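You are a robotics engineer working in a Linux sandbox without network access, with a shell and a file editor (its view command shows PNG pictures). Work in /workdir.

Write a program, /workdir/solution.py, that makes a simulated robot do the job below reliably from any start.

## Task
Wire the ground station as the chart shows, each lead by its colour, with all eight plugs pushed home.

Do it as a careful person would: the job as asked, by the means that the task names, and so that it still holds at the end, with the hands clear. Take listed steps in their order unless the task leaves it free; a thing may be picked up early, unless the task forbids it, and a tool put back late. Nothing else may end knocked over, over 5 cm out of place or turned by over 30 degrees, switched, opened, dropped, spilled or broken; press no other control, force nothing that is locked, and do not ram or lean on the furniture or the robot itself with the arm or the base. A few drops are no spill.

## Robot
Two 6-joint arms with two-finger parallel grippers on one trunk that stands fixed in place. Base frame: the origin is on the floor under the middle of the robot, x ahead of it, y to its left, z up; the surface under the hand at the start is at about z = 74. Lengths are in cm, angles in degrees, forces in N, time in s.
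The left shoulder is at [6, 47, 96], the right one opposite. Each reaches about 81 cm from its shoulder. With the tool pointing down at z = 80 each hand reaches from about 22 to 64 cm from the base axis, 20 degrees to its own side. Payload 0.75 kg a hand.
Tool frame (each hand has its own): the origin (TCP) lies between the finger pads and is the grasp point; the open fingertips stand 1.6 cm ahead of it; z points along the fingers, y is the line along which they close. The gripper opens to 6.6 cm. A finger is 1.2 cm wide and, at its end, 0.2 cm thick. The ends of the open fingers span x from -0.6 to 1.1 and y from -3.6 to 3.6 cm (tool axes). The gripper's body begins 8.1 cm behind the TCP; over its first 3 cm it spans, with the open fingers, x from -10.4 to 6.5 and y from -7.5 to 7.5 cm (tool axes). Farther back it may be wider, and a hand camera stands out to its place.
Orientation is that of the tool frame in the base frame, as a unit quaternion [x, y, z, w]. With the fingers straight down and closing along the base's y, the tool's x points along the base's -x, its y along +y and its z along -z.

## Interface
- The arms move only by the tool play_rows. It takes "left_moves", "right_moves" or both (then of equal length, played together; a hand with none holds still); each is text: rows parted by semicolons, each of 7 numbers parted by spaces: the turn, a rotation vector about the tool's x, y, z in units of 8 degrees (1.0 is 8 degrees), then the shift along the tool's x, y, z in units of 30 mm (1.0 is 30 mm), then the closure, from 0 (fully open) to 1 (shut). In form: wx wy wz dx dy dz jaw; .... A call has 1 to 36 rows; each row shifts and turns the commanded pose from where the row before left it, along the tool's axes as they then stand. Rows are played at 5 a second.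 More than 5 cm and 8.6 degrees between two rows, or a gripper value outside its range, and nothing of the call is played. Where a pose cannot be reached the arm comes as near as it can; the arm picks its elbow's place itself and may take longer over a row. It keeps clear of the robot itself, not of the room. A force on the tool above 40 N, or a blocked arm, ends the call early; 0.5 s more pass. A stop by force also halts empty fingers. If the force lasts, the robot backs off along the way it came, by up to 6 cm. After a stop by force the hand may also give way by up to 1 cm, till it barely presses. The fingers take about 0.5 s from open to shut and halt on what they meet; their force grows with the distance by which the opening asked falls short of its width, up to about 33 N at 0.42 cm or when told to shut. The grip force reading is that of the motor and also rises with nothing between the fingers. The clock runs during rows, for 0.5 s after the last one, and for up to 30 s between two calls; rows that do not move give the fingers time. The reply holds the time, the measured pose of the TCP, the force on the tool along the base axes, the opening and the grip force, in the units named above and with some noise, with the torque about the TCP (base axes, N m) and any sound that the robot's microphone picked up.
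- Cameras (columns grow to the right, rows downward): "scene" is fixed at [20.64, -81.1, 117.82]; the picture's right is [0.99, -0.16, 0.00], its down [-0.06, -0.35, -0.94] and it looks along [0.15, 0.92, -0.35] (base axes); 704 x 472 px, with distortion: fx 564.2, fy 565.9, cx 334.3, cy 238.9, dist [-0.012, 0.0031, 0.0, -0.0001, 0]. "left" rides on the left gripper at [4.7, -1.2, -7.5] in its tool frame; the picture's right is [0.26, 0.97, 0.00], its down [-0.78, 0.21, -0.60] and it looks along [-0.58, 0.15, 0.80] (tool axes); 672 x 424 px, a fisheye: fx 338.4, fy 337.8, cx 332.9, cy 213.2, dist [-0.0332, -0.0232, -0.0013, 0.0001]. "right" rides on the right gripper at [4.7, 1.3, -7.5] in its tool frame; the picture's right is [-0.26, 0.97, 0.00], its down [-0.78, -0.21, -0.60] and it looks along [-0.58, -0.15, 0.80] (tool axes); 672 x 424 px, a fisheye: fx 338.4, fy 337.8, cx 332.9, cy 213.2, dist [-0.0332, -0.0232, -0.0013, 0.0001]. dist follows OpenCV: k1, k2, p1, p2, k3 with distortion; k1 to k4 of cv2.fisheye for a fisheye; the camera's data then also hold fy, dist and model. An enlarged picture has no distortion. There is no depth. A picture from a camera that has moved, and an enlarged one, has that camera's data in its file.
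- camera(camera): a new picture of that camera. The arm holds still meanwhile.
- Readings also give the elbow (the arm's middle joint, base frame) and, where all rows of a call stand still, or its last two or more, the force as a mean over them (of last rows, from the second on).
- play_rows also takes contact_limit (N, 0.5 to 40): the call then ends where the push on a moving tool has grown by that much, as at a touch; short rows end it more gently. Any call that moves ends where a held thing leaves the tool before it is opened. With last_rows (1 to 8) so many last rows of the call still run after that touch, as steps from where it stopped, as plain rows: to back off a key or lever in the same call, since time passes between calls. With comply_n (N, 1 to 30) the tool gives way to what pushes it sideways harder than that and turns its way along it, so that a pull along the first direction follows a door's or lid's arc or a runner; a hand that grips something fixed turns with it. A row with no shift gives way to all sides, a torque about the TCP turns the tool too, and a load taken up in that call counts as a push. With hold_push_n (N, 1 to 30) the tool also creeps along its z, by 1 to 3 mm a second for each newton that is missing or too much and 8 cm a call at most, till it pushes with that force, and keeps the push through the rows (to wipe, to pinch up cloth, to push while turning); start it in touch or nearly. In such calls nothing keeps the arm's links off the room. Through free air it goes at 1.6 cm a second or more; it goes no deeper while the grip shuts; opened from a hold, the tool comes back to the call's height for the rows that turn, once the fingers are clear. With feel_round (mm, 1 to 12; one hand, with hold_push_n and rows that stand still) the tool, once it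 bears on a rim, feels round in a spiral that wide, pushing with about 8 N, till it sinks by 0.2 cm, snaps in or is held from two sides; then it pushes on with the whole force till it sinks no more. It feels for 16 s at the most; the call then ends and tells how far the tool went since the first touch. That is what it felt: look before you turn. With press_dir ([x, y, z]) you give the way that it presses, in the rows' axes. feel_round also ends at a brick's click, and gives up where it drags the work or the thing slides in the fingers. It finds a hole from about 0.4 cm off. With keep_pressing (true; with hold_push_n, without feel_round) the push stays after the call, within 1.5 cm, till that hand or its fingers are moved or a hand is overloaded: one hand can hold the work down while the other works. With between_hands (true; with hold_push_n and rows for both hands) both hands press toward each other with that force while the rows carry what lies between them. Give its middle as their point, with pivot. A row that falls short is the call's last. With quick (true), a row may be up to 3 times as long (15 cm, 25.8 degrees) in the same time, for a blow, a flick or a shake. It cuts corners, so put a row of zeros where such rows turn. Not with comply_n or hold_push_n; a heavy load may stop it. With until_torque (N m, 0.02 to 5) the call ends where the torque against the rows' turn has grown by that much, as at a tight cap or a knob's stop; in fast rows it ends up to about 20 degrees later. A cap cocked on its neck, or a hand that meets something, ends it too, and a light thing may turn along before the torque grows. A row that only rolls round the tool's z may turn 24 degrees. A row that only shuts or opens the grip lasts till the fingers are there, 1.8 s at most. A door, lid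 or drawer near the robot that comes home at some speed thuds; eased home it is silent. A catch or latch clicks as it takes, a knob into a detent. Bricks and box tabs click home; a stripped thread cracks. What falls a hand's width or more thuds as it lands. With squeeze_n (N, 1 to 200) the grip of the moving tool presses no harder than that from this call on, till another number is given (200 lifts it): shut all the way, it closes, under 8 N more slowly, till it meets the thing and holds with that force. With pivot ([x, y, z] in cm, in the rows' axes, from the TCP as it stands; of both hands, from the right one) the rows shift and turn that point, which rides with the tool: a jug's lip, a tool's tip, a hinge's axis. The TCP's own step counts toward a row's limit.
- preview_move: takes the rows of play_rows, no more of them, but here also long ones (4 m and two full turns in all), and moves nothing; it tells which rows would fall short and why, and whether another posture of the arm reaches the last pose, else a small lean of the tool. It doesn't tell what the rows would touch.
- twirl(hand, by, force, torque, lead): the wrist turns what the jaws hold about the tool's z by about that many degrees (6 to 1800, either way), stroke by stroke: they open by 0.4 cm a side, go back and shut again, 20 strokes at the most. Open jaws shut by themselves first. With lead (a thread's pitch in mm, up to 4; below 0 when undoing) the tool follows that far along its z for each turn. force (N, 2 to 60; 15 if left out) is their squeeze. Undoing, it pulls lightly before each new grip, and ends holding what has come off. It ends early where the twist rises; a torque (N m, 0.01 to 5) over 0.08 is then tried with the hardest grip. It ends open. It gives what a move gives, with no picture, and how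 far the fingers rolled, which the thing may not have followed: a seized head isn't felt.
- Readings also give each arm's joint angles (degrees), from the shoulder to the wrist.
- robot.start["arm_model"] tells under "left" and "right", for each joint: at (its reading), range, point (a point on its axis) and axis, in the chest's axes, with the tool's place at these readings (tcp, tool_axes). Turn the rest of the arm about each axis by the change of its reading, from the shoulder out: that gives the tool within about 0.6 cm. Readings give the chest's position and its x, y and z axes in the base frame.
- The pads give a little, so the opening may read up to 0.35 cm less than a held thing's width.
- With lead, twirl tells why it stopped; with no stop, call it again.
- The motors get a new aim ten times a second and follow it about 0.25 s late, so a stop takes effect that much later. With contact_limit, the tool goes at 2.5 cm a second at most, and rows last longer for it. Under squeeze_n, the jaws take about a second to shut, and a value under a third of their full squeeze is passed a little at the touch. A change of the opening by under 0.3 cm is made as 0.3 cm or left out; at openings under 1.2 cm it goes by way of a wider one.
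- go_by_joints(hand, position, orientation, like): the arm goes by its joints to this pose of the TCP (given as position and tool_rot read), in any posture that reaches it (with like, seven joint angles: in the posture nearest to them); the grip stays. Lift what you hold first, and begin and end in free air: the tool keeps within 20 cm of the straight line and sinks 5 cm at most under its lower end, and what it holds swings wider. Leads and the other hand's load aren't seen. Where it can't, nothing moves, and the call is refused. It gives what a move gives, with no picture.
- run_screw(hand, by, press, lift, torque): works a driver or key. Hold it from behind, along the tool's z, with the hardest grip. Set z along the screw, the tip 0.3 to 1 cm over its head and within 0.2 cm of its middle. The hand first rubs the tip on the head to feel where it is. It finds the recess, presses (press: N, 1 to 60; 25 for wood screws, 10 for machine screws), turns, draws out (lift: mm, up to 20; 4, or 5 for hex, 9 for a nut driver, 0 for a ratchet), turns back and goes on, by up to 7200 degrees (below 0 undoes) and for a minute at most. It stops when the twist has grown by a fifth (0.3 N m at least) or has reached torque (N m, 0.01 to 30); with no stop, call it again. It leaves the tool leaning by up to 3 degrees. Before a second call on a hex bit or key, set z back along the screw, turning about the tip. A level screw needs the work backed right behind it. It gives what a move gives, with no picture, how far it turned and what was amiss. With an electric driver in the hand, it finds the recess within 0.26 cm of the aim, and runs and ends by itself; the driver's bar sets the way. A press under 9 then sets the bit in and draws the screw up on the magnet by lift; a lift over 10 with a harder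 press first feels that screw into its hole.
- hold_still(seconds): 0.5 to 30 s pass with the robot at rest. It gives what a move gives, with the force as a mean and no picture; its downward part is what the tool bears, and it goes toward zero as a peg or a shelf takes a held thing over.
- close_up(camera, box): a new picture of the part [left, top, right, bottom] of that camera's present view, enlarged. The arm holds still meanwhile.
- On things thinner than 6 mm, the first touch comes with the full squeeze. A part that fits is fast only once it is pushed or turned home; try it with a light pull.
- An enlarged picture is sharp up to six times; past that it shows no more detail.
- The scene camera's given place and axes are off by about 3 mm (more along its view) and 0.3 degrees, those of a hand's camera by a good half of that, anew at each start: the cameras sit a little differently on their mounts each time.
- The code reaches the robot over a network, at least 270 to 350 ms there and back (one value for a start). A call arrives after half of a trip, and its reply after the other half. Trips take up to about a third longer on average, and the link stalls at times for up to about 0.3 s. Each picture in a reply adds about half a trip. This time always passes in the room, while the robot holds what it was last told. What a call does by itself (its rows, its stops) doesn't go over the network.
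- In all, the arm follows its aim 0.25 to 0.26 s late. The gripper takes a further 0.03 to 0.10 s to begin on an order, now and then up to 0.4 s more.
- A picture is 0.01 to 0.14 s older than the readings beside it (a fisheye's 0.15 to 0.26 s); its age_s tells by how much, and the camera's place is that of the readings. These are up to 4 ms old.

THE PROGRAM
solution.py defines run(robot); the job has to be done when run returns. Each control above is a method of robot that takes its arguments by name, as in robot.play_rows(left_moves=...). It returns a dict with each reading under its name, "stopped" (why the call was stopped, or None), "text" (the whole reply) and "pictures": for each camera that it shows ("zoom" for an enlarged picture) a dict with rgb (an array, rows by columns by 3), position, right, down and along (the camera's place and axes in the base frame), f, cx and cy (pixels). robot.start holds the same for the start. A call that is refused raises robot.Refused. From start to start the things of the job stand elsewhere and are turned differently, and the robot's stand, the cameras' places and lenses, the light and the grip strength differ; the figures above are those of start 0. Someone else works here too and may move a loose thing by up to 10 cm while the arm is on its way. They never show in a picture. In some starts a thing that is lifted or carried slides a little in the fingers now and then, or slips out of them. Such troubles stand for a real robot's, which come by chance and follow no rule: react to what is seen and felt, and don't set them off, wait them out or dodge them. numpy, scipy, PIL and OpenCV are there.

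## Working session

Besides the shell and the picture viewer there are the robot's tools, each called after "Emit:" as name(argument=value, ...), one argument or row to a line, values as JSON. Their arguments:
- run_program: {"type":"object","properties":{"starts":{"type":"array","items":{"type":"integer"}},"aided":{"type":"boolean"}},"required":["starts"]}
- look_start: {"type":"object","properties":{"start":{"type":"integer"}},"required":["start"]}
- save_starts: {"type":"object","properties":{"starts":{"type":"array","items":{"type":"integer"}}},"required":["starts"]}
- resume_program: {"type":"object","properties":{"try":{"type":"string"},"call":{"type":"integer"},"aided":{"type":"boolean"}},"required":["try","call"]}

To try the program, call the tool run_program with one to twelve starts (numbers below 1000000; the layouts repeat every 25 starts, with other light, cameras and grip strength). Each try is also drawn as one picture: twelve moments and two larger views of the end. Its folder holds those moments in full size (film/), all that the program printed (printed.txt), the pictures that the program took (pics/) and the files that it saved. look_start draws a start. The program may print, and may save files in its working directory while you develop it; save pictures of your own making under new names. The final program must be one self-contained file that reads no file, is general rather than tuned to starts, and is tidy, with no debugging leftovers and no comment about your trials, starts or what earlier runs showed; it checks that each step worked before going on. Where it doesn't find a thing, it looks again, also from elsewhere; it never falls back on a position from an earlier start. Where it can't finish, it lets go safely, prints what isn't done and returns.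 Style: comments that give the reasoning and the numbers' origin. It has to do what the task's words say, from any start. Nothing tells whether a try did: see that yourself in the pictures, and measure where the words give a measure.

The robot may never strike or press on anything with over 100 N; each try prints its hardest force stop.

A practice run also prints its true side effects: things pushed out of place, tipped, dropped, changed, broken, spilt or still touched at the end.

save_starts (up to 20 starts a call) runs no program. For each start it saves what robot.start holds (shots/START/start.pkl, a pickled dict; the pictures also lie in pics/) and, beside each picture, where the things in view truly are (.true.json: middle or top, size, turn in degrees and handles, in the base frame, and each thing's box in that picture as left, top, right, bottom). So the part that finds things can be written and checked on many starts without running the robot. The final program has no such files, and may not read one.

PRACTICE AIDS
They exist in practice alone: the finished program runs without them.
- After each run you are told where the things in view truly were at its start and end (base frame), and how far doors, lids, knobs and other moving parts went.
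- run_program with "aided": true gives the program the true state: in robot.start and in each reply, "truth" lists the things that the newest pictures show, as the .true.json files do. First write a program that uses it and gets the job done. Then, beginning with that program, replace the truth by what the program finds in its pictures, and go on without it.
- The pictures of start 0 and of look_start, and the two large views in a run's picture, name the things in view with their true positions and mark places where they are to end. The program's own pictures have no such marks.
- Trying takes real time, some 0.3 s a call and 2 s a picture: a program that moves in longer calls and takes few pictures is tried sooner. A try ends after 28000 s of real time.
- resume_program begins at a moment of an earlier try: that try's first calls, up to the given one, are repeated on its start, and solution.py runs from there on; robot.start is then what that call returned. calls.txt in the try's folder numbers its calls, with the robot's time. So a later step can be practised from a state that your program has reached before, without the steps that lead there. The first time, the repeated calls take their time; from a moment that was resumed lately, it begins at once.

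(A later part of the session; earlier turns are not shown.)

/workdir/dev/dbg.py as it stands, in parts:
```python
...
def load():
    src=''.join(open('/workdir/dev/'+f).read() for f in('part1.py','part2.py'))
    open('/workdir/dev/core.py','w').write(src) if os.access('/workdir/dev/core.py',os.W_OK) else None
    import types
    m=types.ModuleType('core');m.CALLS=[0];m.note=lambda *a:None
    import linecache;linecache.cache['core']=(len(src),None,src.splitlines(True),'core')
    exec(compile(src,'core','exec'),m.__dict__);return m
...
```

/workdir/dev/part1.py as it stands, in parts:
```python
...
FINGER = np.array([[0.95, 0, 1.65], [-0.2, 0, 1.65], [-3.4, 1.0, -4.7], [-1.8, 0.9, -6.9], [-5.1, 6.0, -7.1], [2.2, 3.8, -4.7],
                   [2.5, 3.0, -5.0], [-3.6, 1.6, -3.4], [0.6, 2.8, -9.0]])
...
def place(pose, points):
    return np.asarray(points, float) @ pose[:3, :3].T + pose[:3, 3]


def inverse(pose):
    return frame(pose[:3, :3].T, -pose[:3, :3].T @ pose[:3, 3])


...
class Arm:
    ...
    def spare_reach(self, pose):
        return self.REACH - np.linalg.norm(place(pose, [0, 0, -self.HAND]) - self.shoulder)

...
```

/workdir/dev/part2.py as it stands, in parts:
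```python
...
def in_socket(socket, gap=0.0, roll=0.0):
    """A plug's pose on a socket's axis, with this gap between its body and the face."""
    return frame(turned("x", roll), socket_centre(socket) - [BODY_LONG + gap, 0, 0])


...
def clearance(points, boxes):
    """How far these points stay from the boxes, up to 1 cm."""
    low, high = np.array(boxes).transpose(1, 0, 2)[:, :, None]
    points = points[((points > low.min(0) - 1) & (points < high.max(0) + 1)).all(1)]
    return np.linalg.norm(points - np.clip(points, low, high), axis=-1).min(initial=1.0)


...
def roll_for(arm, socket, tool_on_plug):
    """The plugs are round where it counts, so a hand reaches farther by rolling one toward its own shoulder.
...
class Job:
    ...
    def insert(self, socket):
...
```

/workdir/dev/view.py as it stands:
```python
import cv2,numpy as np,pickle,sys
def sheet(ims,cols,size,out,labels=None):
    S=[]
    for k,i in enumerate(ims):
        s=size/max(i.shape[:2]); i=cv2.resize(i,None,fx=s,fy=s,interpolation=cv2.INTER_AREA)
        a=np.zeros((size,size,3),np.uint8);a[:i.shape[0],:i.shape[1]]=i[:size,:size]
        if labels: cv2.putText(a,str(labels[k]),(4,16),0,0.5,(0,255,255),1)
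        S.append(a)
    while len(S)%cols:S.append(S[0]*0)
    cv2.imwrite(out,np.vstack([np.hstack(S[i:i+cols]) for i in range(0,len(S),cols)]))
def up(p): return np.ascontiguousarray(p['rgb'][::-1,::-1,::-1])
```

```bash
cd /workdir; awk -F'[][]' '$2>=3 && $2<=22' runs/017_start0/log.txt | cut -c1-220; echo;  awk -F'[][]' '$2>=171 && $2<=183' runs/017_start0/log.txt | cut -c1-220; echo; awk -F'[][]' '($2>=181 && $2<=196) || ($2>=234 && $2<=246)|| ($2>=386 && $2<=419)' runs/017_start21/log.txt | cut -c1-220
```

```text
[3] orient ok [118.     0.98  55.     0.95] [ 0.31  1.08  0.17  1.11 -1.26 -0.76] 1.1 sd [0.18 0.39 0.13 0.89 0.46 0.47]
[3] loose white(-13,-24,-21:0.99) white(-11,-17,-18:1.00) yellow(-4,-13,12:0.87) yellow(-5,-6,12:0.89) red(-8,1,21:0.98) red(-10,8,24:0.96) black(-5,22,3:0.83) black(-5,29,3:0.82)
[3] order 35.6 black 22 ('POWER OUT A', np.float64(0.0)) [0 0 0 0 0 0 0 0] [0. 0. 0. 0. 0. 0. 0. 0.]
[3] ===== black [-4.8 21.9] left 25 POWER OUT A
[6] orient ok [80.    1.   48.    0.89] [-0.2   0.87  0.06 -0.6   2.61 -0.48] 4.8 sd [0.16 0.1  0.08 0.3  0.63 0.47]
[6] loose white(-13,-24,-21:0.69) white(-11,-17,-18:0.69) yellow(-4,-13,12:0.69) yellow(-5,-6,12:0.69) red(-8,1,21:0.69) red(-10,8,24:0.69) black(-5,22,0:1.13) black(-5,30,0:1.16)
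[8] plug [(53, 107), (16, 17), (13, 14)] [ 0.21  0.13 -0.    2.46  1.41 -0.08]
[9] down [-4.3  4.9  3.6] [-0.33 -0.33 -0.05]
[10] width 1.29
[13] orient ok [58.    1.   40.    0.98] [ 0.18  0.2   0.05 -0.16  0.47 -0.22] 2.9 sd [0.08 0.04 0.04 0.19 0.4  0.31]
[14] plug [(27, 105), (17, 19), (5, 14)] [ 0.02 -0.07  0.   -0.17 -4.83 -0.6 ]
[14] plug [(37, 107), (20, 20), (3, 14)] [ 0.08 -0.05 -0.06 -0.25 -7.11 -1.04]
[14] mouth ok [(40, 40), (40, 40)] [-0.03  0.02  0.02  0.09 -0.13  0.16] 0.9
[14] FAILED the plug sits badly in the fingers
[22] orient ok [59.    1.   47.    0.98] [-0.31 -0.16  0.1  -0.9   0.4  -1.02] 1.9 sd [0.15 0.15 0.13 0.3  0.33 0.2 ]
[22] loose white(-13,-24,-21:0.69) white(-11,-17,-18:0.69) yellow(-4,-13,12:0.69) yellow(-5,-6,12:0.90) red(-8,2,21:1.08) red(-10,8,21:1.12) black(-9,26,12:0.90) black(-5,30,6:0.83)
[22] order 32.4 red 8 ('POWER OUT B', np.float64(0.0)) [0 0 0 0 0 0 0 0] [0. 0. 0. 0. 0. 0. 0. 0.]
[22] ===== red [-10.5   8.2] left 25 POWER OUT B

[171] plug [(107, 108), (18, 18), (2, 24)] [ 0.02  0.05  0.03  0.12 -0.33  0.02]
[171] gap RECEIVER AV OUT -0.02 0.99
[171] order 8.7 black 25 ('MONITOR DC IN', np.float64(4.1)) [0. 0. 0. 0.] [0. 0. 0. 0.]
[171] ===== black [-9.2 25.3] left 35 MONITOR DC IN
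[174] orient BAD [ 0.    0.   28.    0.74] [ 0.06 -0.03  0.06 -0.03 -0.12  0.  ] 0.7 sd [0.07 0.11 0.06 0.14 0.19 0.16]
[174] loose white(-13,-23,-36:0.69) white(-20,2,33:0.69) black(-9,25,12:1.17) black(-6,29,6:1.12)
[176] plug [(58, 107), (9, 12), (6, 6)] [ 0.2   0.04 -0.1   2.79  0.35  0.54]
[177] down [-4.9  4.3  4.4] [0.05 0.32 0.23]
[178] width 1.29
[181] orient ok [73.    0.99 41.    0.91] [-0.08  0.02  0.08 -0.04 -0.1  -0.13] 2.3 sd [0.03 0.02 0.02 0.08 0.2  0.11]
[182] plug [(36, 108), (11, 11)] [ 0.13 -0.01 -0.09 -0.28 -1.88  0.1 ]
[182] plug [(39, 109), (11, 11)] [ 0.13 -0.02 -0.06  0.05 -2.72 -0.12]
[182] mouth ok [(17, 17), (15, 15)] [ 0.02  0.05 -0.01  0.03  0.01  0.06] 0.9
[182] FAILED the plug sits badly in the fingers

[181] orient ok [113.   1.  50.   1.] [-0.04  0.03 -0.01  0.07 -0.02 -0.07] 0.4 sd [0.1  0.1  0.1  0.15 0.22 0.15]
[181] loose yellow(-7,1,-12:0.95) red(-10,3,21:0.95) black(-17,6,-42:0.90) black(-13,25,30:1.01)
[181] order 12.1 red 3 ('RECEIVER DC IN', np.float64(0.0)) [0.  0.  0.6 0. ] [0.  0.  0.5 0. ]
[181] ===== red [-9.8  2.7] left 25 RECEIVER DC IN
[183] orient ok [40.    1.   44.    0.96] [-0.01 -0.06  0.01  0.02  0.02 -0.05] 0.9 sd [0.09 0.05 0.07 0.13 0.24 0.14]
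[183] loose yellow(-7,1,-12:0.96) red(-10,3,21:1.19) black(-17,6,-45:1.17) black(-13,25,30:0.69)
[185] plug [(79, 104), (16, 16), (3, 14)] [ 0.23  0.05 -0.12 -0.19  1.88  1.03]
[186] TEXT stopped in row 9 (left hand): the force on the tool changed by as much as was asked; the commanded pose now lies on the row's line, as far along as the tool got
[186] FAILED stopped in row 9 (left hand): the force on the tool changed by as much as was asked; the commanded pose now lies on the row's line, as far along as the tool got
[189] order 12.5 red 3 ('RECEIVER DC IN', np.float64(1.0)) [0.  0.  0.6 0. ] [0.  0.  0.5 0. ]
[189] ===== red [-9.8  2.6] left 35 RECEIVER DC IN
[191] orient ok [40.    1.   47.    0.94] [-0.   -0.01  0.02 -0.04 -0.02  0.01] 0.1 sd [0.1  0.05 0.07 0.12 0.25 0.16]
[191] loose yellow(-7,1,-9:1.04) red(-10,3,21:1.19) black(-17,6,-45:1.17) black(-13,25,30:0.69)
[193] plug [(75, 107), (13, 13), (0, 5)] [ 0.19  0.03 -0.15 -1.09  1.78  0.95]
[194] TEXT stopped in row 9 (left hand): the force on the tool changed by as much as was asked; the commanded pose now lies on the row's line, as far along as the tool got
[194] FAILED stopped in row 9 (left hand): the force on the tool changed by as much as was asked; the commanded pose now lies on the row's line, as far along as the tool got
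[234] order 42.3 yellow 13 ('RECEIVER AV OUT', np.float64(37.0)) [0.5 1.  0. ] [0.5 0.  0. ]
[234] relay 68.5
[234] ===== yellow [-7.6 13.3] right 35 RECEIVER AV OUT
[237] orient ok [67.  1. 40.  1.] [-0.04  0.06  0.01  0.08  0.07 -0.07] 0.9 sd [0.04 0.03 0.04 0.1  0.22 0.13]
[237] loose black(-17,6,-45:0.69) yellow(-8,13,57:1.05) black(-13,25,30:0.69)
[239] plug [(45, 109), (0, 10), (0, 8)] [ 0.17 -0.1   0.01 -1.85  0.7  -0.36]
[240] down [ -8.3 -13.5   4.5] [-0.19 -0.15  0.09]
[241] width 1.29
[244] orient ok [48.    0.91 89.    0.92] [-0.02  0.03  0.05 -0.01 -0.05  0.07] 0.6 sd [0.03 0.02 0.02 0.06 0.16 0.1 ]
[245] plug [(84, 113), (3, 3)] [-0.13 -0.    0.04 -0.17  6.91 -0.77]
[245] mouth ok [(18, 18), (24, 24), (24, 24)] [-0.01  0.02  0.04  0.03 -0.02  0.  ] 0.4
[245] FAILED the plug sits badly in the fingers
[386] orient ok [38.    0.95 56.    1.  ] [-0.01  0.05 -0.01  0.12  0.07  0.1 ] 0.9 sd [0.09 0.05 0.1  0.12 0.14 0.11]
[386] loose red(-19,4,-33:0.98) black(-13,8,-54:1.11)
[386] order 7.5 black 8 ('MONITOR DC IN', np.float64(6.1)) [0. 0.] [0. 0.]
[386] ===== black [-13.4   7.5] left 25 MONITOR DC IN
[389] orient ok [48.    1.   67.    0.84] [ 0.02  0.   -0.03  0.1   0.07 -0.  ] 0.3 sd [0.05 0.07 0.08 0.1  0.26 0.19]
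[389] loose red(-19,4,-33:1.09) black(-13,8,-57:1.18)
[391] plug [(54, 104), (11, 16), (9, 14)] [ 0.25  0.1  -0.18  5.51  1.76  0.31]
[392] down [-8.6 11.4  7.6] [ 0.05 -0.02 -0.09]
[393] width 1.29
[396] orient ok [28.    0.85 50.    0.94] [-0.08 -0.09  0.04 -0.14  0.07 -0.04] 0.9 sd [0.05 0.02 0.03 0.11 0.25 0.14]
[397] plug [(37, 105), (15, 17), (8, 9)] [ 0.04 -0.02 -0.15 -0.11 -3.21  0.28]
[397] mouth ok [(20, 25), (40, 40)] [ 0.03  0.04 -0.01  0.02 -0.    0.04] 0.8
[399] plug [(41, 105), (16, 17), (6, 13)] [ 0.05  0.01 -0.04 -0.2  -2.06 -0.34]
[399] mouth ok [(25, 30), (33, 33)] [-0.02  0.01 -0.04  0.03  0.01 -0.01] 0.3
[399] AGAIN [-0.09 -2.12 -0.47]
[399] FAILED the plug sits badly in the fingers
[408] orient ok [40.    1.   59.    0.98] [ 0.    0.   -0.02  0.03 -0.02 -0.03] 0.1 sd [0.1  0.09 0.1  0.13 0.19 0.13]
[408] loose red(-18,4,-54:1.14) black(-18,10,-30:0.90)
[408] order 10.5 black 10 ('MONITOR DC IN', np.float64(9.1)) [0. 0.] [0. 0.]
[408] ===== black [-18.4  10.3] left 25 MONITOR DC IN
[410] orient ok [39.    0.98 32.    0.86] [ 0.02 -0.05  0.05 -0.04 -0.08  0.01] 0.9 sd [0.06 0.08 0.07 0.12 0.19 0.16]
[410] loose red(-19,5,-54:0.73) black(-19,10,-33:1.18)
[412] plug [(84, 105), (11, 17), (10, 14)] [ 0.32  0.14 -0.31 10.63  1.22  0.86]
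[413] down [-6.4  8.9  6.6] [ 0.   -0.03 -0.05]
[414] width 1.27
[417] orient ok [25.    0.93 51.    0.98] [-0.05 -0.01 -0.03  0.03  0.06  0.  ] 0.3 sd [0.05 0.02 0.04 0.11 0.21 0.13]
[418] plug [(45, 106), (17, 17), (2, 9)] [-0.09 -0.01 -0.13 -0.12 -2.28 -0.35]
[418] mouth ok [(26, 29), (39, 40)] [ 0.04  0.04 -0.01  0.02  0.    0.04] 0.6
[418] FAILED the plug sits badly in the fingers
```

```bash
cd /workdir; cat dev/ov.py; rm -f pics/a.png; python - <<'E'
import cv2,numpy as np
ims=[cv2.imread(f'runs/{r}/ov/{n:03d}.jpg') for r,n in (('017_start0',8),('017_start0',14),('017_start0',182),('017_start21',397),('017_start21',418),('017_start21',245))]
ims=[cv2.resize(i,(600,600)) for i in ims]
cv2.imwrite('pics/a.png',np.vstack([np.hstack(ims[:3]),np.hstack(ims[3:])]))
E
```

```text
import sys,glob,os;sys.path.insert(0,'/workdir/dev')
from view import *
d=glob.glob('/workdir/runs/'+sys.argv[1]+'*')[0];lo,hi=int(sys.argv[2]),int(sys.argv[3]);size=int(sys.argv[4]) if len(sys.argv)>4 else 330
fs=[f for f in sorted(glob.glob(d+'/ov/*.jpg')) if lo<=int(os.path.basename(f)[:-4])<=hi]
sheet([cv2.imread(f) for f in fs],min(len(fs),max(1,1400//size)),size,'/workdir/pics/a.png',[os.path.basename(f)[:-4] for f in fs])
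```

View /workdir/pics/a.png

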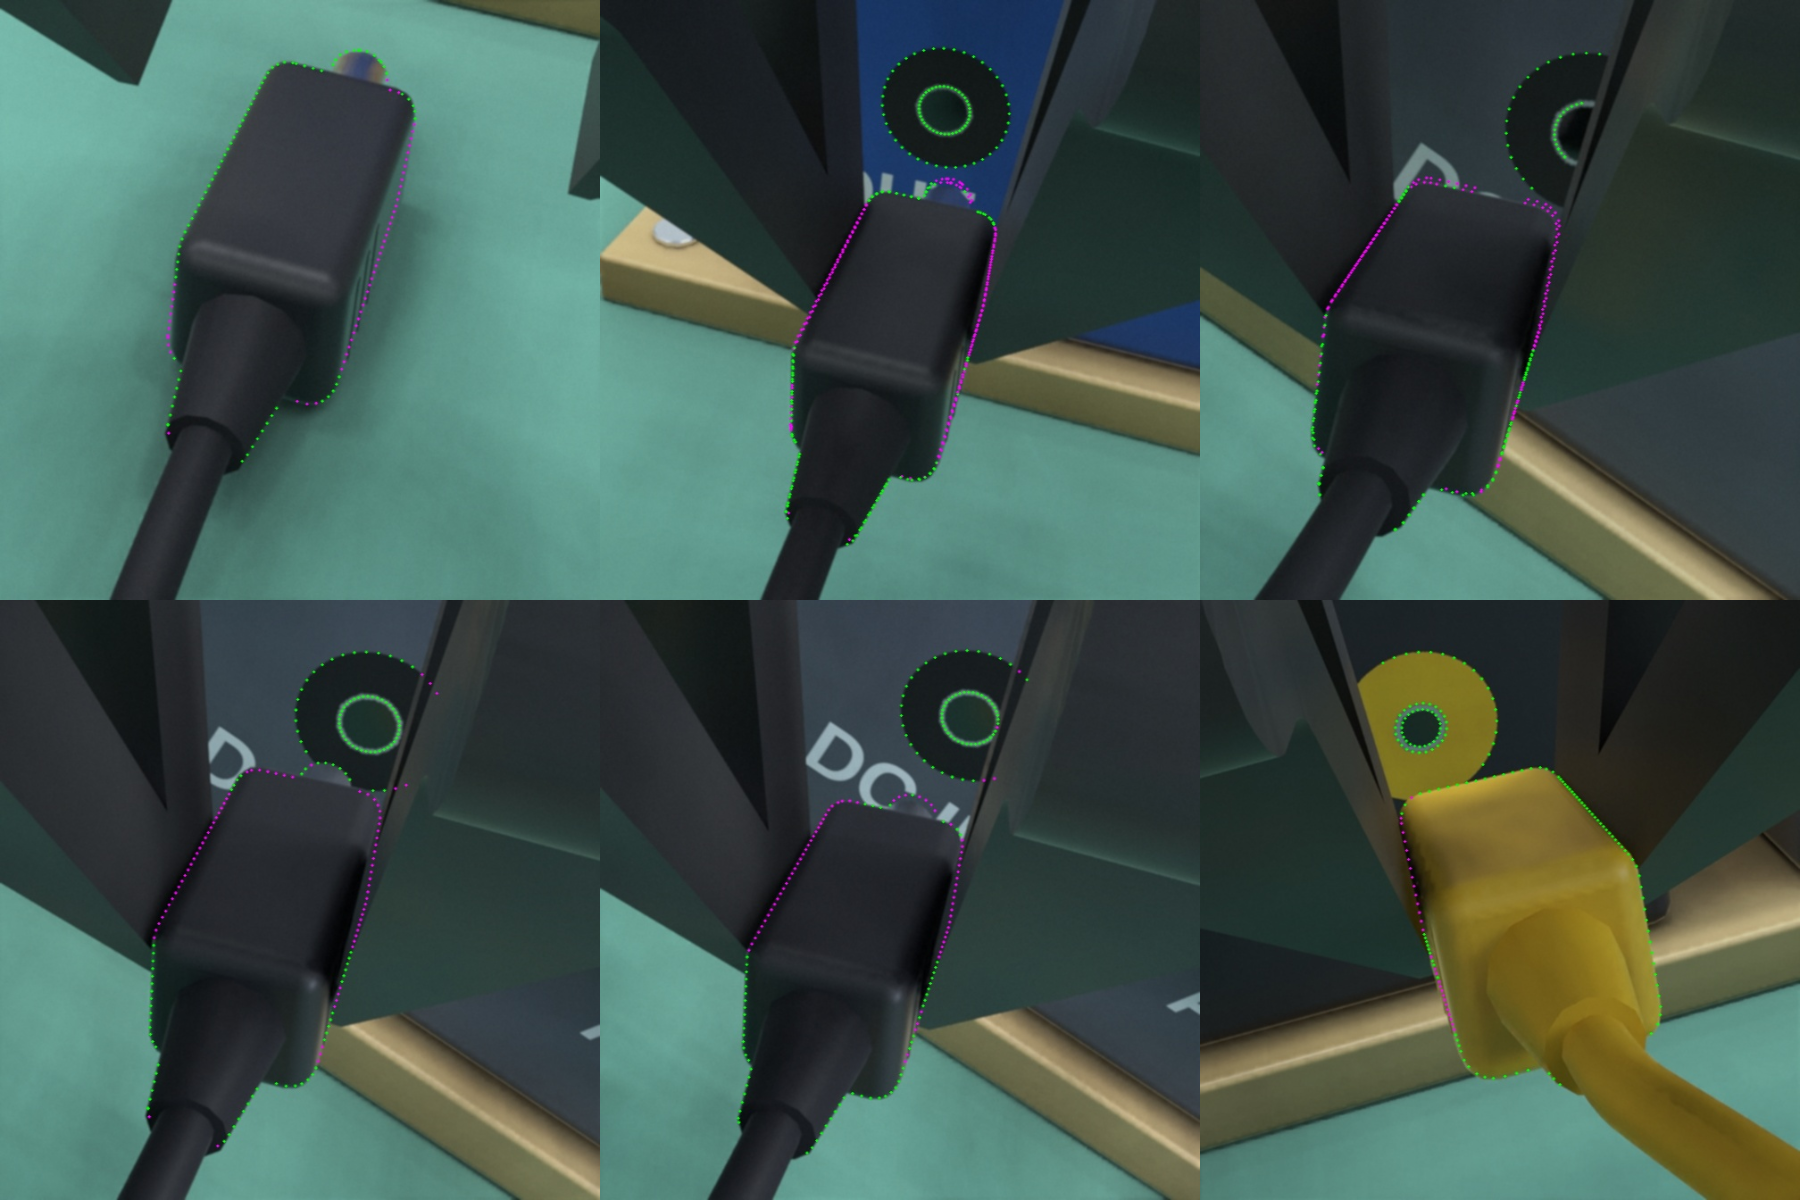

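```bash
cd /workdir; sed -n 385,440p dev/part1.py; cat dev/re_cords.py | head -40
```

```text
# ---------------------------------------------------------------- the plugs
def disc(x, radius):
    angle = np.radians(np.arange(0, 360, 15))
    return np.stack([np.full_like(angle, x), radius * np.cos(angle), radius * np.sin(angle)], 1)


@cache
def plug_parts(colour):
    """Body, boot, pin and the cord's beginning as convex clouds; x runs toward the pin from the body's middle."""
    ball = np.vstack([disc(np.sin(a), np.cos(a)) for a in np.radians(np.arange(-90, 91, 15))])
    corners = grid(*[[BODY_ROUND - half, half - BODY_ROUND] for half in (BODY_LONG, BODY_WIDE, BODY_WIDE)])
    tip, radius, tail = BODY_LONG + PINS[colour].length, PINS[colour].radius, -BODY_LONG - BOOT
    return {"body": (corners[:, None] + BODY_ROUND * ball).reshape(-1, 3),
            "boot": np.vstack([disc(-BODY_LONG, BOOT_WIDE), disc(tail, BOOT_NARROW)]),
            "pin": np.vstack([disc(BODY_LONG, radius), disc(tip - 0.12, radius), disc(tip, radius - 0.08)]),
            "cord": np.vstack([disc(tail, CORD), disc(tail - 1.2, CORD + 0.05)])}


def plug_outline(colour):
    parts = plug_parts(colour)

    def outline(pose):
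        seen = {name: place(pose, cloud) for name, cloud in parts.items()}
        edges = {}
        for name, response, weight in (("body", leaving(colour), 4.0), ("boot", leaving(colour), 1.0), ("pin", any_change, 0.5)):
            corners = parts[name][hull_of(seen[name])]
            sides = np.roll(corners, -1, 0) - corners
            marks = np.concatenate([[0], np.cumsum(np.linalg.norm(sides, axis=1))])
            at = np.arange(0, marks[-1], 0.08)
            side = np.searchsorted(marks, at, "right") - 1
            along = unit(sides[side])
            points = corners[side] + along * (at - marks[side])[:, None]
            bare = ~np.any([covered(place(pose, points), seen[other], 0.004) for other in parts if other != name], 0)
            if bare.any():
                edges[name] = Edge(points[bare], along[bare], points[bare] - corners.mean(0), response, weight)
        return edges
    return outline


def lying(x, y, yaw):
    return frame(turned("z", yaw), [x, y, BODY_WIDE])


class TableMap:
    """A picture laid flat onto the plane through the axes of lying plugs (station frame)."""
    CELL = 0.1

    def __init__(self, view, camera, low, high):
        self.low, self.eye = np.array(low, float), camera[:3, 3]
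        xs, ys = (np.arange(a, b, self.CELL) for a, b in zip(low, high))
        points = grid(xs, ys, [BODY_WIDE]).reshape(len(xs), len(ys), 3)
        local = place(inverse(camera), points)
        self.rgb = view.sample(view.pixels(local))
        self.seen = view.shows(local) & ((points[..., 0] < -0.2) | (np.abs(points[..., 1]) > BOARD_Y[1]))
        self.seen &= np.linalg.norm(local, axis=-1) < 2.2 * self.eye[2]
# replay a run offline with the old code and dump (view, camera, seated, loose) after each spot_plugs
import sys,os,pickle;sys.path.insert(0,'/workdir/dev')
import dbg,numpy as np,cv2
run=sys.argv[1];os.makedirs('/tmp/re_'+run,exist_ok=True);os.chdir('/tmp/re_'+run)
class R:
    class Refused(Exception):pass
out=[]
def entry(m,spy):
    sp=m.Job.spot_plugs;lk=m.Arm.look;last=[None]
    def look(a,*x,**k):last[0]=lk(a,*x,**k);return last[0]
    m.Arm.look=look
    def sp2(job,arm):
        sp(job,arm);v=last[0]
        out.append(dict(n=m.CALLS[0],camera=arm.camera,seated=dict(job.seated),loose=[(p.colour,p.pose) for p in job.loose]))
    m.Job.spot_plugs=sp2
    m.run(spy)
dbg.run(R(),entry,keep=False,replay=(run,10**6))
pickle.dump(out,open(f'/workdir/runs/{run}/states.pkl','wb'))
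```

```bash
cd /workdir; cp dev/part1.py dev/part1_v4.py; cp dev/part2.py dev/part2_v4.py
python - <<'E'
import re
s=open('dev/dbg.py').read()
s=s.replace("open('/workdir/dev/'+f).read() for f in('part1.py','part2.py'))","open('/workdir/dev/'+f+os.environ.get('VER','')+'.py').read() for f in('part1','part2'))")
open('dev/dbg.py','w').write(s)
E
cat > dev/re_roll.py <<'E'
import sys,os,pickle;sys.path.insert(0,'/workdir/dev')
os.environ['VER']='_v4'
import dbg,numpy as np,cv2
run=sys.argv[1];os.makedirs('/tmp/re_'+run,exist_ok=True);os.chdir('/tmp/re_'+run)
class R:
    class Refused(Exception):pass
def entry(m,spy):
    ra=m.Job.roll_at
    def ra2(job,socket):
        roll,cost=m.roll_for(job.arm,socket,m.inverse(job.held))
        tool=m.in_socket(socket,0,roll)@m.inverse(job.held)
        edge=m.place(tool,np.linspace(m.FINGER[1],m.FINGER[2],20))
        cl=m.clearance(edge,m.STATION_BOXES)
        hp=m.inverse(job.held)
        print(m.CALLS[0],socket,job.arm.side,job.step.grip.tilt,'roll',roll,'cost',round(cost,1),'clear',round(cl,2),'spare',round(job.arm.spare_reach(tool),2),'tcp',hp[:3,3].round(2),'tilt',round(np.degrees(np.arctan2(hp[0,2],-hp[2,2])),1),'BAD' if cost==np.inf or cl<0.05 else '',flush=True)
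        return ra(job,socket)
    m.Job.roll_at=ra2
    m.run(spy)
dbg.run(R(),entry,keep=False,replay=(run,10**6))
E
(time python dev/re_roll.py 017_start0 > /tmp/r0.txt) 2>&1 | grep real &
python dev/re_roll.py 017_start21 > /tmp/r21.txt; wait; cat /tmp/r0.txt /tmp/r21.txt
```

```text
real	0m42.941s
11 POWER OUT A left 25 roll -0.0 cost 0.0 clear 0.23 spare 12.06 tcp [0.15 0.   1.38] tilt 26.7 
14 POWER OUT A left 25 roll -0.0 cost 0.0 clear 0.0 spare 10.12 tcp [0.24 0.05 1.42] tilt 19.6 BAD
29 POWER OUT B left 25 roll -0.0 cost 0.0 clear 0.6 spare 8.99 tcp [-0.22  0.05  1.09] tilt 26.8 
32 POWER OUT B left 25 roll -0.0 cost 0.0 clear 0.55 spare 8.13 tcp [-0.31  0.06  1.32] tilt 23.2 
62 RECEIVER DC IN left 25 roll -0.0 cost 0.0 clear 0.48 spare 3.32 tcp [-0.11  0.06  0.97] tilt 26.8 
65 RECEIVER DC IN left 25 roll -0.0 cost 0.0 clear 0.4 spare 2.58 tcp [-0.13  0.06  1.07] tilt 23.5 
111 RECORDER AV IN right 25 roll 0.0 cost 0.0 clear 0.29 spare 16.02 tcp [0.01 0.   0.99] tilt 24.4 
114 RECORDER AV IN right 25 roll 0.0 cost 0.0 clear 0.23 spare 15.59 tcp [-0.03 -0.24  1.09] tilt 21.5 
149 RECEIVER AV OUT right 25 roll 0.0 cost 0.0 clear 0.38 spare 1.14 tcp [-0.1  -0.22  1.01] tilt 24.0 
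152 RECEIVER AV OUT right 25 roll 0.0 cost 0.0 clear 0.36 spare 1.02 tcp [-0.1  -0.23  1.04] tilt 23.5 
179 MONITOR DC IN left 35 roll -25.0 cost 3.1 clear 0.2 spare 0.16 tcp [-0.01  0.06  0.97] tilt 35.1 
182 MONITOR DC IN left 35 roll -25.0 cost inf clear 0.34 spare -0.0 tcp [-0.09  0.08  1.04] tilt 32.4 BAD
200 MONITOR AV IN right 25 roll 0.0 cost 0.0 clear 0.32 spare 11.73 tcp [ 0.02 -0.23  1.05] tilt 25.5 
203 MONITOR AV IN right 25 roll 0.0 cost 0.0 clear 0.39 spare 11.4 tcp [-0.12 -0.25  1.17] tilt 23.8 
233 RECORDER AV OUT right 25 roll 0.0 cost 0.0 clear 0.45 spare 18.97 tcp [-0.13 -0.24  1.  ] tilt 25.1 
236 RECORDER AV OUT right 25 roll 0.0 cost 0.0 clear 0.49 spare 18.69 tcp [-0.2  -0.24  1.11] tilt 24.0 
268 MONITOR DC IN right 25 roll 0.0 cost 0.0 clear 0.27 spare 7.33 tcp [ 0.04 -0.24  1.  ] tilt 24.7 
271 MONITOR DC IN right 25 roll 0.0 cost 0.0 clear 0.31 spare 9.19 tcp [-0.08 -0.21  1.05] tilt 33.2 
273 MONITOR DC IN right 25 roll 0.0 cost 0.0 clear 0.15 spare 9.46 tcp [ 0.04 -0.21  0.95] tilt 34.9 
303 POWER OUT A left 15 roll -0.0 cost 0.0 clear 0.61 spare 10.81 tcp [-0.59  0.08  0.99] tilt 19.1 
306 POWER OUT A left 15 roll -0.0 cost 0.0 clear 0.59 spare 10.91 tcp [-0.54  0.05  0.92] tilt 19.8 
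24 RECORDER AV OUT right 15 roll 0.0 cost 0.0 clear 0.64 spare 15.68 tcp [-0.66  0.    1.25] tilt 14.6 
27 RECORDER AV OUT right 15 roll 0.0 cost 0.0 clear 0.66 spare 15.55 tcp [-0.69 -0.11  1.33] tilt 13.8 
73 MONITOR AV IN right 25 roll 0.0 cost 0.0 clear 0.52 spare 10.65 tcp [-0.21 -0.11  1.28] tilt 24.1 
76 MONITOR AV IN right 25 roll 0.0 cost 0.0 clear 0.42 spare 10.37 tcp [-0.18 -0.14  1.27] tilt 21.9 
106 RECORDER AV IN right 25 roll 0.0 cost 0.0 clear 0.59 spare 15.73 tcp [-0.27 -0.13  1.27] tilt 24.8 
109 RECORDER AV IN right 25 roll 0.0 cost 0.0 clear 0.45 spare 14.46 tcp [-0.25 -0.1   1.45] tilt 20.0 
154 POWER OUT B left 25 roll -0.0 cost 0.0 clear 0.63 spare 9.93 tcp [-0.26  0.    1.32] tilt 26.4 
157 POWER OUT B left 25 roll -0.0 cost 0.0 clear 0.52 spare 9.23 tcp [-0.24 -0.24  1.36] tilt 24.3 
205 RECEIVER DC IN right 25 roll 12.5 cost 1.6 clear 0.61 spare 0.19 tcp [-0.24 -0.1   1.59] tilt 27.2 
208 RECEIVER DC IN right 25 roll 12.5 cost 1.6 clear 0.67 spare 0.06 tcp [-0.31 -0.11  1.55] tilt 25.5 
242 RECEIVER AV OUT right 35 roll 0.0 cost 0.0 clear 0.07 spare 2.07 tcp [ 0.1  -0.1   1.23] tilt 36.0 
245 RECEIVER AV OUT right 35 roll 0.0 cost 0.0 clear 0.0 spare 3.24 tcp [ 0.09 -0.1   1.21] tilt 43.0 BAD
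260 RECEIVER AV OUT right 25 roll 2.5 cost 0.3 clear 0.32 spare 0.1 tcp [-0.15 -0.1   1.12] tilt 20.6 
263 RECEIVER AV OUT right 25 roll 7.5 cost 0.9 clear 0.16 spare 0.57 tcp [-0.08 -0.09  1.23] tilt 17.5 
291 POWER OUT A left 25 roll -0.0 cost 0.0 clear 0.66 spare 13.3 tcp [-0.29 -0.23  1.2 ] tilt 27.2 
294 POWER OUT A left 25 roll -0.0 cost 0.0 clear 0.36 spare 11.22 tcp [-0.27 -0.26  1.42] tilt 19.4 
394 MONITOR DC IN left 25 roll -25.0 cost 3.1 clear 0.6 spare 0.45 tcp [-0.22 -0.25  1.25] tilt 26.7 
397 MONITOR DC IN left 25 roll -25.0 cost 3.1 clear 0.45 spare 0.06 tcp [-0.19 -0.23  1.41] tilt 23.4 
399 MONITOR DC IN left 25 roll -25.0 cost inf clear 0.38 spare -0.33 tcp [-0.18 -0.25  1.46] tilt 21.4 BAD
415 MONITOR DC IN left 25 roll -25.0 cost 3.1 clear 0.51 spare 0.36 tcp [-0.15 -0.24  1.24] tilt 26.3 
418 MONITOR DC IN left 25 roll -25.0 cost inf clear 0.29 spare -0.06 tcp [ 0.   -0.24  1.38] tilt 24.0 BAD
434 MONITOR DC IN right 35 roll 0.0 cost 0.0 clear 0.35 spare 8.82 tcp [-0.2  -0.1   1.24] tilt 36.7 
437 MONITOR DC IN right 35 roll 0.0 cost 0.0 clear 0.52 spare 7.6 tcp [-0.21 -0.12  1.3 ] tilt 29.9 
465 RECEIVER DC IN left 15 roll -0.0 cost 0.0 clear 0.7 spare 2.84 tcp [-0.59 -0.23  1.12] tilt 18.8 
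468 RECEIVER DC IN left 15 roll -0.0 cost 0.0 clear 0.71 spare 2.92 tcp [-0.61 -0.2   1.17] tilt 18.4 
470 RECEIVER DC IN left 15 roll -0.0 cost 0.0 clear 0.63 spare 2.32 tcp [-0.62 -0.22  1.26] tilt 15.7 
```

```bash
cd /workdir; grep -E "=====|FAILED|RETRY|SNAG|END|pop|order|relay" runs/017_start7/log.txt | sed -E 's/np.float64//; s/  +/ /g' | cut -c1-150; grep loose runs/017_start7/log.txt | sed -n 3,5p
```

```text
[15] order 41.8 yellow -11 ('RECORDER AV IN', (0.0)) [0 0 0 0 0 0 0 0] [0. 1. 0. 0. 0. 0. 0. 0.]
[15] relay 26.9
[15] ===== yellow [ -7.6 -10.8] right 25 [-11. -6.]
[29] order 29.5 black 20 ('POWER OUT A', (0.0)) [0 0 0 0 0 0 0 0] [0. 0. 0. 0. 0. 0. 0. 0.]
[29] ===== black [-9.2 20.2] left 25 POWER OUT A
[61] order 27.5 red 10 ('POWER OUT B', (2.2)) [0. 0. 0. 0. 0. 0. 0.] [0. 0. 0. 0. 0. 0. 1.]
[61] relay 10.7
[61] ===== black [-12.6 14. ] right 25 [-19. 3.]
[76] order 10.3 red 9 ('POWER OUT B', (2.2)) [0. 0. 0. 0. 0. 0. 0.] [0. 0. 0. 0. 0.2 0. 0. ]
[76] ===== red [-9.8 9.1] right 25 POWER OUT B
[109] order 10.8 red 4 ('RECEIVER DC IN', (0.0)) [0. 0. 0. 0. 0.6 0. ] [0. 0. 0. 0. 0.1 0. ]
[109] ===== red [-7.7 3.8] right 25 RECEIVER DC IN
[139] order 7.8 yellow -4 ('RECEIVER AV OUT', (0.0)) [0. 0. 0. 0. 0.1] [0. 0. 0. 0. 0.9]
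[139] relay 7.2
[139] ===== yellow [-4.8 -4. ] right 25 [-17. -3.]
[141] FAILED the plug is not where it was seen
[141] order 19.4 white -22 ('RECORDER AV OUT', (0.5)) [0. 0. 0. 0. 0.1] [0. 0. 0. 0. 0.1]
[141] ===== white [-12.5 -21.5] right 15 RECORDER AV OUT
[175] order 22.8 yellow -6 ('RECORDER AV IN', (0.0)) [0. 0. 0. 0.2] [0.5 0. 0. 0.2]
[175] relay 13.0
[175] ===== white [-15.7 -15.1] right 15 [-19. -12.]
[189] order 24.6 yellow -6 ('RECORDER AV IN', (0.0)) [0. 0. 0. 0.4] [0.5 0. 0. 0.4]
[189] relay 16.3
[189] ===== white [-17.7 -10.8] right 15 [-21. -7.5]
[203] order 14.6 yellow -6 ('RECORDER AV IN', (0.0)) [0. 0. 0. 0.3] [0. 0. 0. 0.3]
[203] ===== yellow [-9. -6.4] right 25 RECORDER AV IN
[239] order 20.1 white -6 ('MONITOR AV IN', (0.5)) [0. 0. 0.3] [0. 0. 0.3]
[239] ===== white [-20.1 -6.4] right 15 MONITOR AV IN
[270] order 32.9 black 1 ('MONITOR DC IN', (0.0)) [0. 0.] [1. 0.]
[270] relay 16.6
[270] ===== black [-14.7 1.2] right 25 [-21. -1.5]
[274] SNAG RECEIVER DC IN 1.3399999999999999 0.0
[274] FAILED a cord runs over the plug
[277] ===== red RECEIVER DC IN right 25 [-9. 9.]
[294] TEXT heard: pop
[302] order 33.8 red 9 ('RECEIVER DC IN', (0.0)) [0.1 0. 0. ] [0.1 0. 0. ]
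[302] ===== red [-6.4 9.3] right 25 RECEIVER DC IN
[314] FAILED the plug sits badly in the fingers
[333] order 44.0 yellow 0 ('RECEIVER AV OUT', (36.0)) [0. 0. 0.5] [0. 1. 0.5]
[333] relay 28.2
[333] ===== black [-15. 2.] right 15 [-9. 10.5]
[338] SNAG MONITOR AV IN 0.56 0.0
[338] FAILED a cord runs over the plug
[341] ===== white MONITOR AV IN right 15 [-9. -3.]
[358] TEXT heard: pop
[375] order 47.3 white -4 ('MONITOR AV IN', (0.0)) [0.1 0. 0. 0.5] [0. 0. 0. 0.5]
[375] ===== white [-9. -3.5] right 25 MONITOR AV IN
[408] order 44.0 black 2 ('MONITOR DC IN', (0.0)) [0. 0. 0.5] [1. 0. 0.5]
[408] relay 32.4
[408] ===== black [-15. 2.] right 35 [-11. 9.]
[412] SNAG POWER OUT B 0.8 0.0
[412] FAILED a cord runs over the plug
[415] ===== red POWER OUT B right 25 [-21. 22.5]
[431] FAILED stopped in row 4 (right hand): the arm was blocked; the commanded pose is now the measured one
[436] TEXT heard: pop
[459] order 35.9 yellow -1 ('RECEIVER AV OUT', (36.0)) [0. 0. 0. 1.] [0. 1. 0. 1.]
[459] relay 19.4
[459] ===== black [-15.2 2.2] left 35 [-9. 16.5]
[474] order 13.6 yellow 17 ('RECEIVER AV OUT', (0.8)) [0. 0.3 0.1 1. ] [0. 0.3 0. 1. ]
[474] ===== yellow [-6.9 17.3] right 25 RECEIVER AV OUT
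[503] FAILED stopped in row 4 (right hand): the force on the tool passed its limit at 40 N (the readings are from after the stop); the commanded pose 
[522] order 9.8 yellow 1 ('RECEIVER AV OUT', (0.5)) [0. 0. 0. 1.] [0. 0. 0.3 1. ]
[522] relay 5.0
[522] ===== yellow [-16.1 0.9] right 15 [-15. -3.]
[528] FAILED the fingers did not close on the plug alone
[531] order 9.8 yellow 1 ('RECEIVER AV OUT', (0.5)) [0. 0. 0. 1.] [0. 0. 0.3 1. ]
[531] relay 7.9
[531] ===== black [-9. 7.6] right 25 [-13. 13.5]
[545] order 3.8 yellow 1 ('RECEIVER AV OUT', (0.5)) [0. 0. 0. 1.] [0. 0. 0. 1.]
[545] ===== yellow [-16. 1.2] right 15 RECEIVER AV OUT
[578] order 2.7 black 13 ('MONITOR DC IN', (0.0)) [0. 0. 1.] [0. 0. 0.]
[578] ===== black [-12.5 12.9] right 25 MONITOR DC IN
[606] order 8.2 red 4 ('RECEIVER DC IN', (0.8)) [0.3 0. ] [0. 0.]
[606] ===== red [-18.2 3.6] right 15 RECEIVER DC IN
[608] FAILED the plug is not where it was seen
[608] order 10.2 red 4 ('RECEIVER DC IN', (1.0)) [0.4 0. ] [0. 0.]
[608] ===== red [-18.1 4.4] right 35 RECEIVER DC IN
[610] FAILED the plug is not where it was seen
[610] order 11.1 red 4 ('RECEIVER DC IN', (3.0)) [0.3 0. ] [0. 0.]
[610] ===== red [-17.7 4.3] right 25 RECEIVER DC IN
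[612] FAILED the plug is not where it was seen
[612] order 13.3 red 5 ('RECEIVER DC IN', (3.8)) [0.4 0. ] [0. 0.]
[612] ===== red [-17.8 4.5] right 15 RECEIVER DC IN
[614] FAILED the plug is not where it was seen
[614] order 17.6 red 4 ('RECEIVER DC IN', (6.8)) [0.5 0. ] [0. 0.]
[614] ===== red [-17.8 4.1] right 15 RECEIVER DC IN
[616] FAILED the plug is not where it was seen
[618] END 6
[7] loose white(-5,-32,6:0.55) white(-12,-22,27:1.20) yellow(-8,-11,-12:1.08) yellow(-4,-4,-12:1.06) red(-8,4,30:1.18) red(-10,9,24:1.17) black(-13,14,-27:0.69) black(-9,20,-27:0.69)
[10] loose white(-12,-22,27:0.69) yellow(-8,-11,-12:0.69) yellow(-4,-4,-12:0.69) red(-8,4,30:0.69) red(-10,9,24:0.69) black(-13,14,-27:0.69) black(-9,21,-27:1.12) white(1,31,-12:0.55)
[13] loose white(-13,-22,27:1.20) yellow(-8,-11,-12:0.69) yellow(-4,-4,-12:0.69) red(-8,4,30:0.69) red(-10,9,24:0.69) black(-13,14,-24:0.96) black(-9,21,-27:0.69) white(1,31,-12:0.55)
```

```bash
cd /workdir; cat dev/view.py | head -30; cat > dev/pick.py <<'E'
import sys,glob,os,cv2,numpy as np
d=glob.glob('/workdir/runs/'+sys.argv[1])[0];ns=[int(a) for a in sys.argv[2].split(',')];w=int(sys.argv[3]) if sys.argv[3:] else 500;cols=int(sys.argv[4]) if sys.argv[4:] else 3
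have=sorted(int(os.path.basename(f)[:-4]) for f in glob.glob(d+'/ov/*.jpg'))
ims=[]
for n in ns:
    n=max([h for h in have if h<=n]);i=cv2.imread(f'{d}/ov/{n:03d}.jpg');h=int(w*0.66);s=min(w/i.shape[1],h/i.shape[0]);i=cv2.resize(i,None,fx=s,fy=s,interpolation=cv2.INTER_AREA)
    o=np.zeros((h,w,3),np.uint8);o[:i.shape[0],:i.shape[1]]=i[:h,:w];cv2.putText(o,str(n),(4,18),0,0.6,(255,255,255),2);ims.append(o)
while len(ims)%cols:ims.append(0*ims[0])
if os.path.exists('/workdir/pics/a.png'):os.remove('/workdir/pics/a.png')
cv2.imwrite('/workdir/pics/a.png',np.vstack([np.hstack(ims[k:k+cols]) for k in range(0,len(ims),cols)]))
E
python dev/pick.py 017_start7 15,61,76,109,139,141,175,270,274,338,412,608 560
```

```text
import cv2,numpy as np,pickle,sys
def sheet(ims,cols,size,out,labels=None):
    S=[]
    for k,i in enumerate(ims):
        s=size/max(i.shape[:2]); i=cv2.resize(i,None,fx=s,fy=s,interpolation=cv2.INTER_AREA)
        a=np.zeros((size,size,3),np.uint8);a[:i.shape[0],:i.shape[1]]=i[:size,:size]
        if labels: cv2.putText(a,str(labels[k]),(4,16),0,0.5,(0,255,255),1)
        S.append(a)
    while len(S)%cols:S.append(S[0]*0)
    cv2.imwrite(out,np.vstack([np.hstack(S[i:i+cols]) for i in range(0,len(S),cols)]))
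def up(p): return np.ascontiguousarray(p['rgb'][::-1,::-1,::-1])
```

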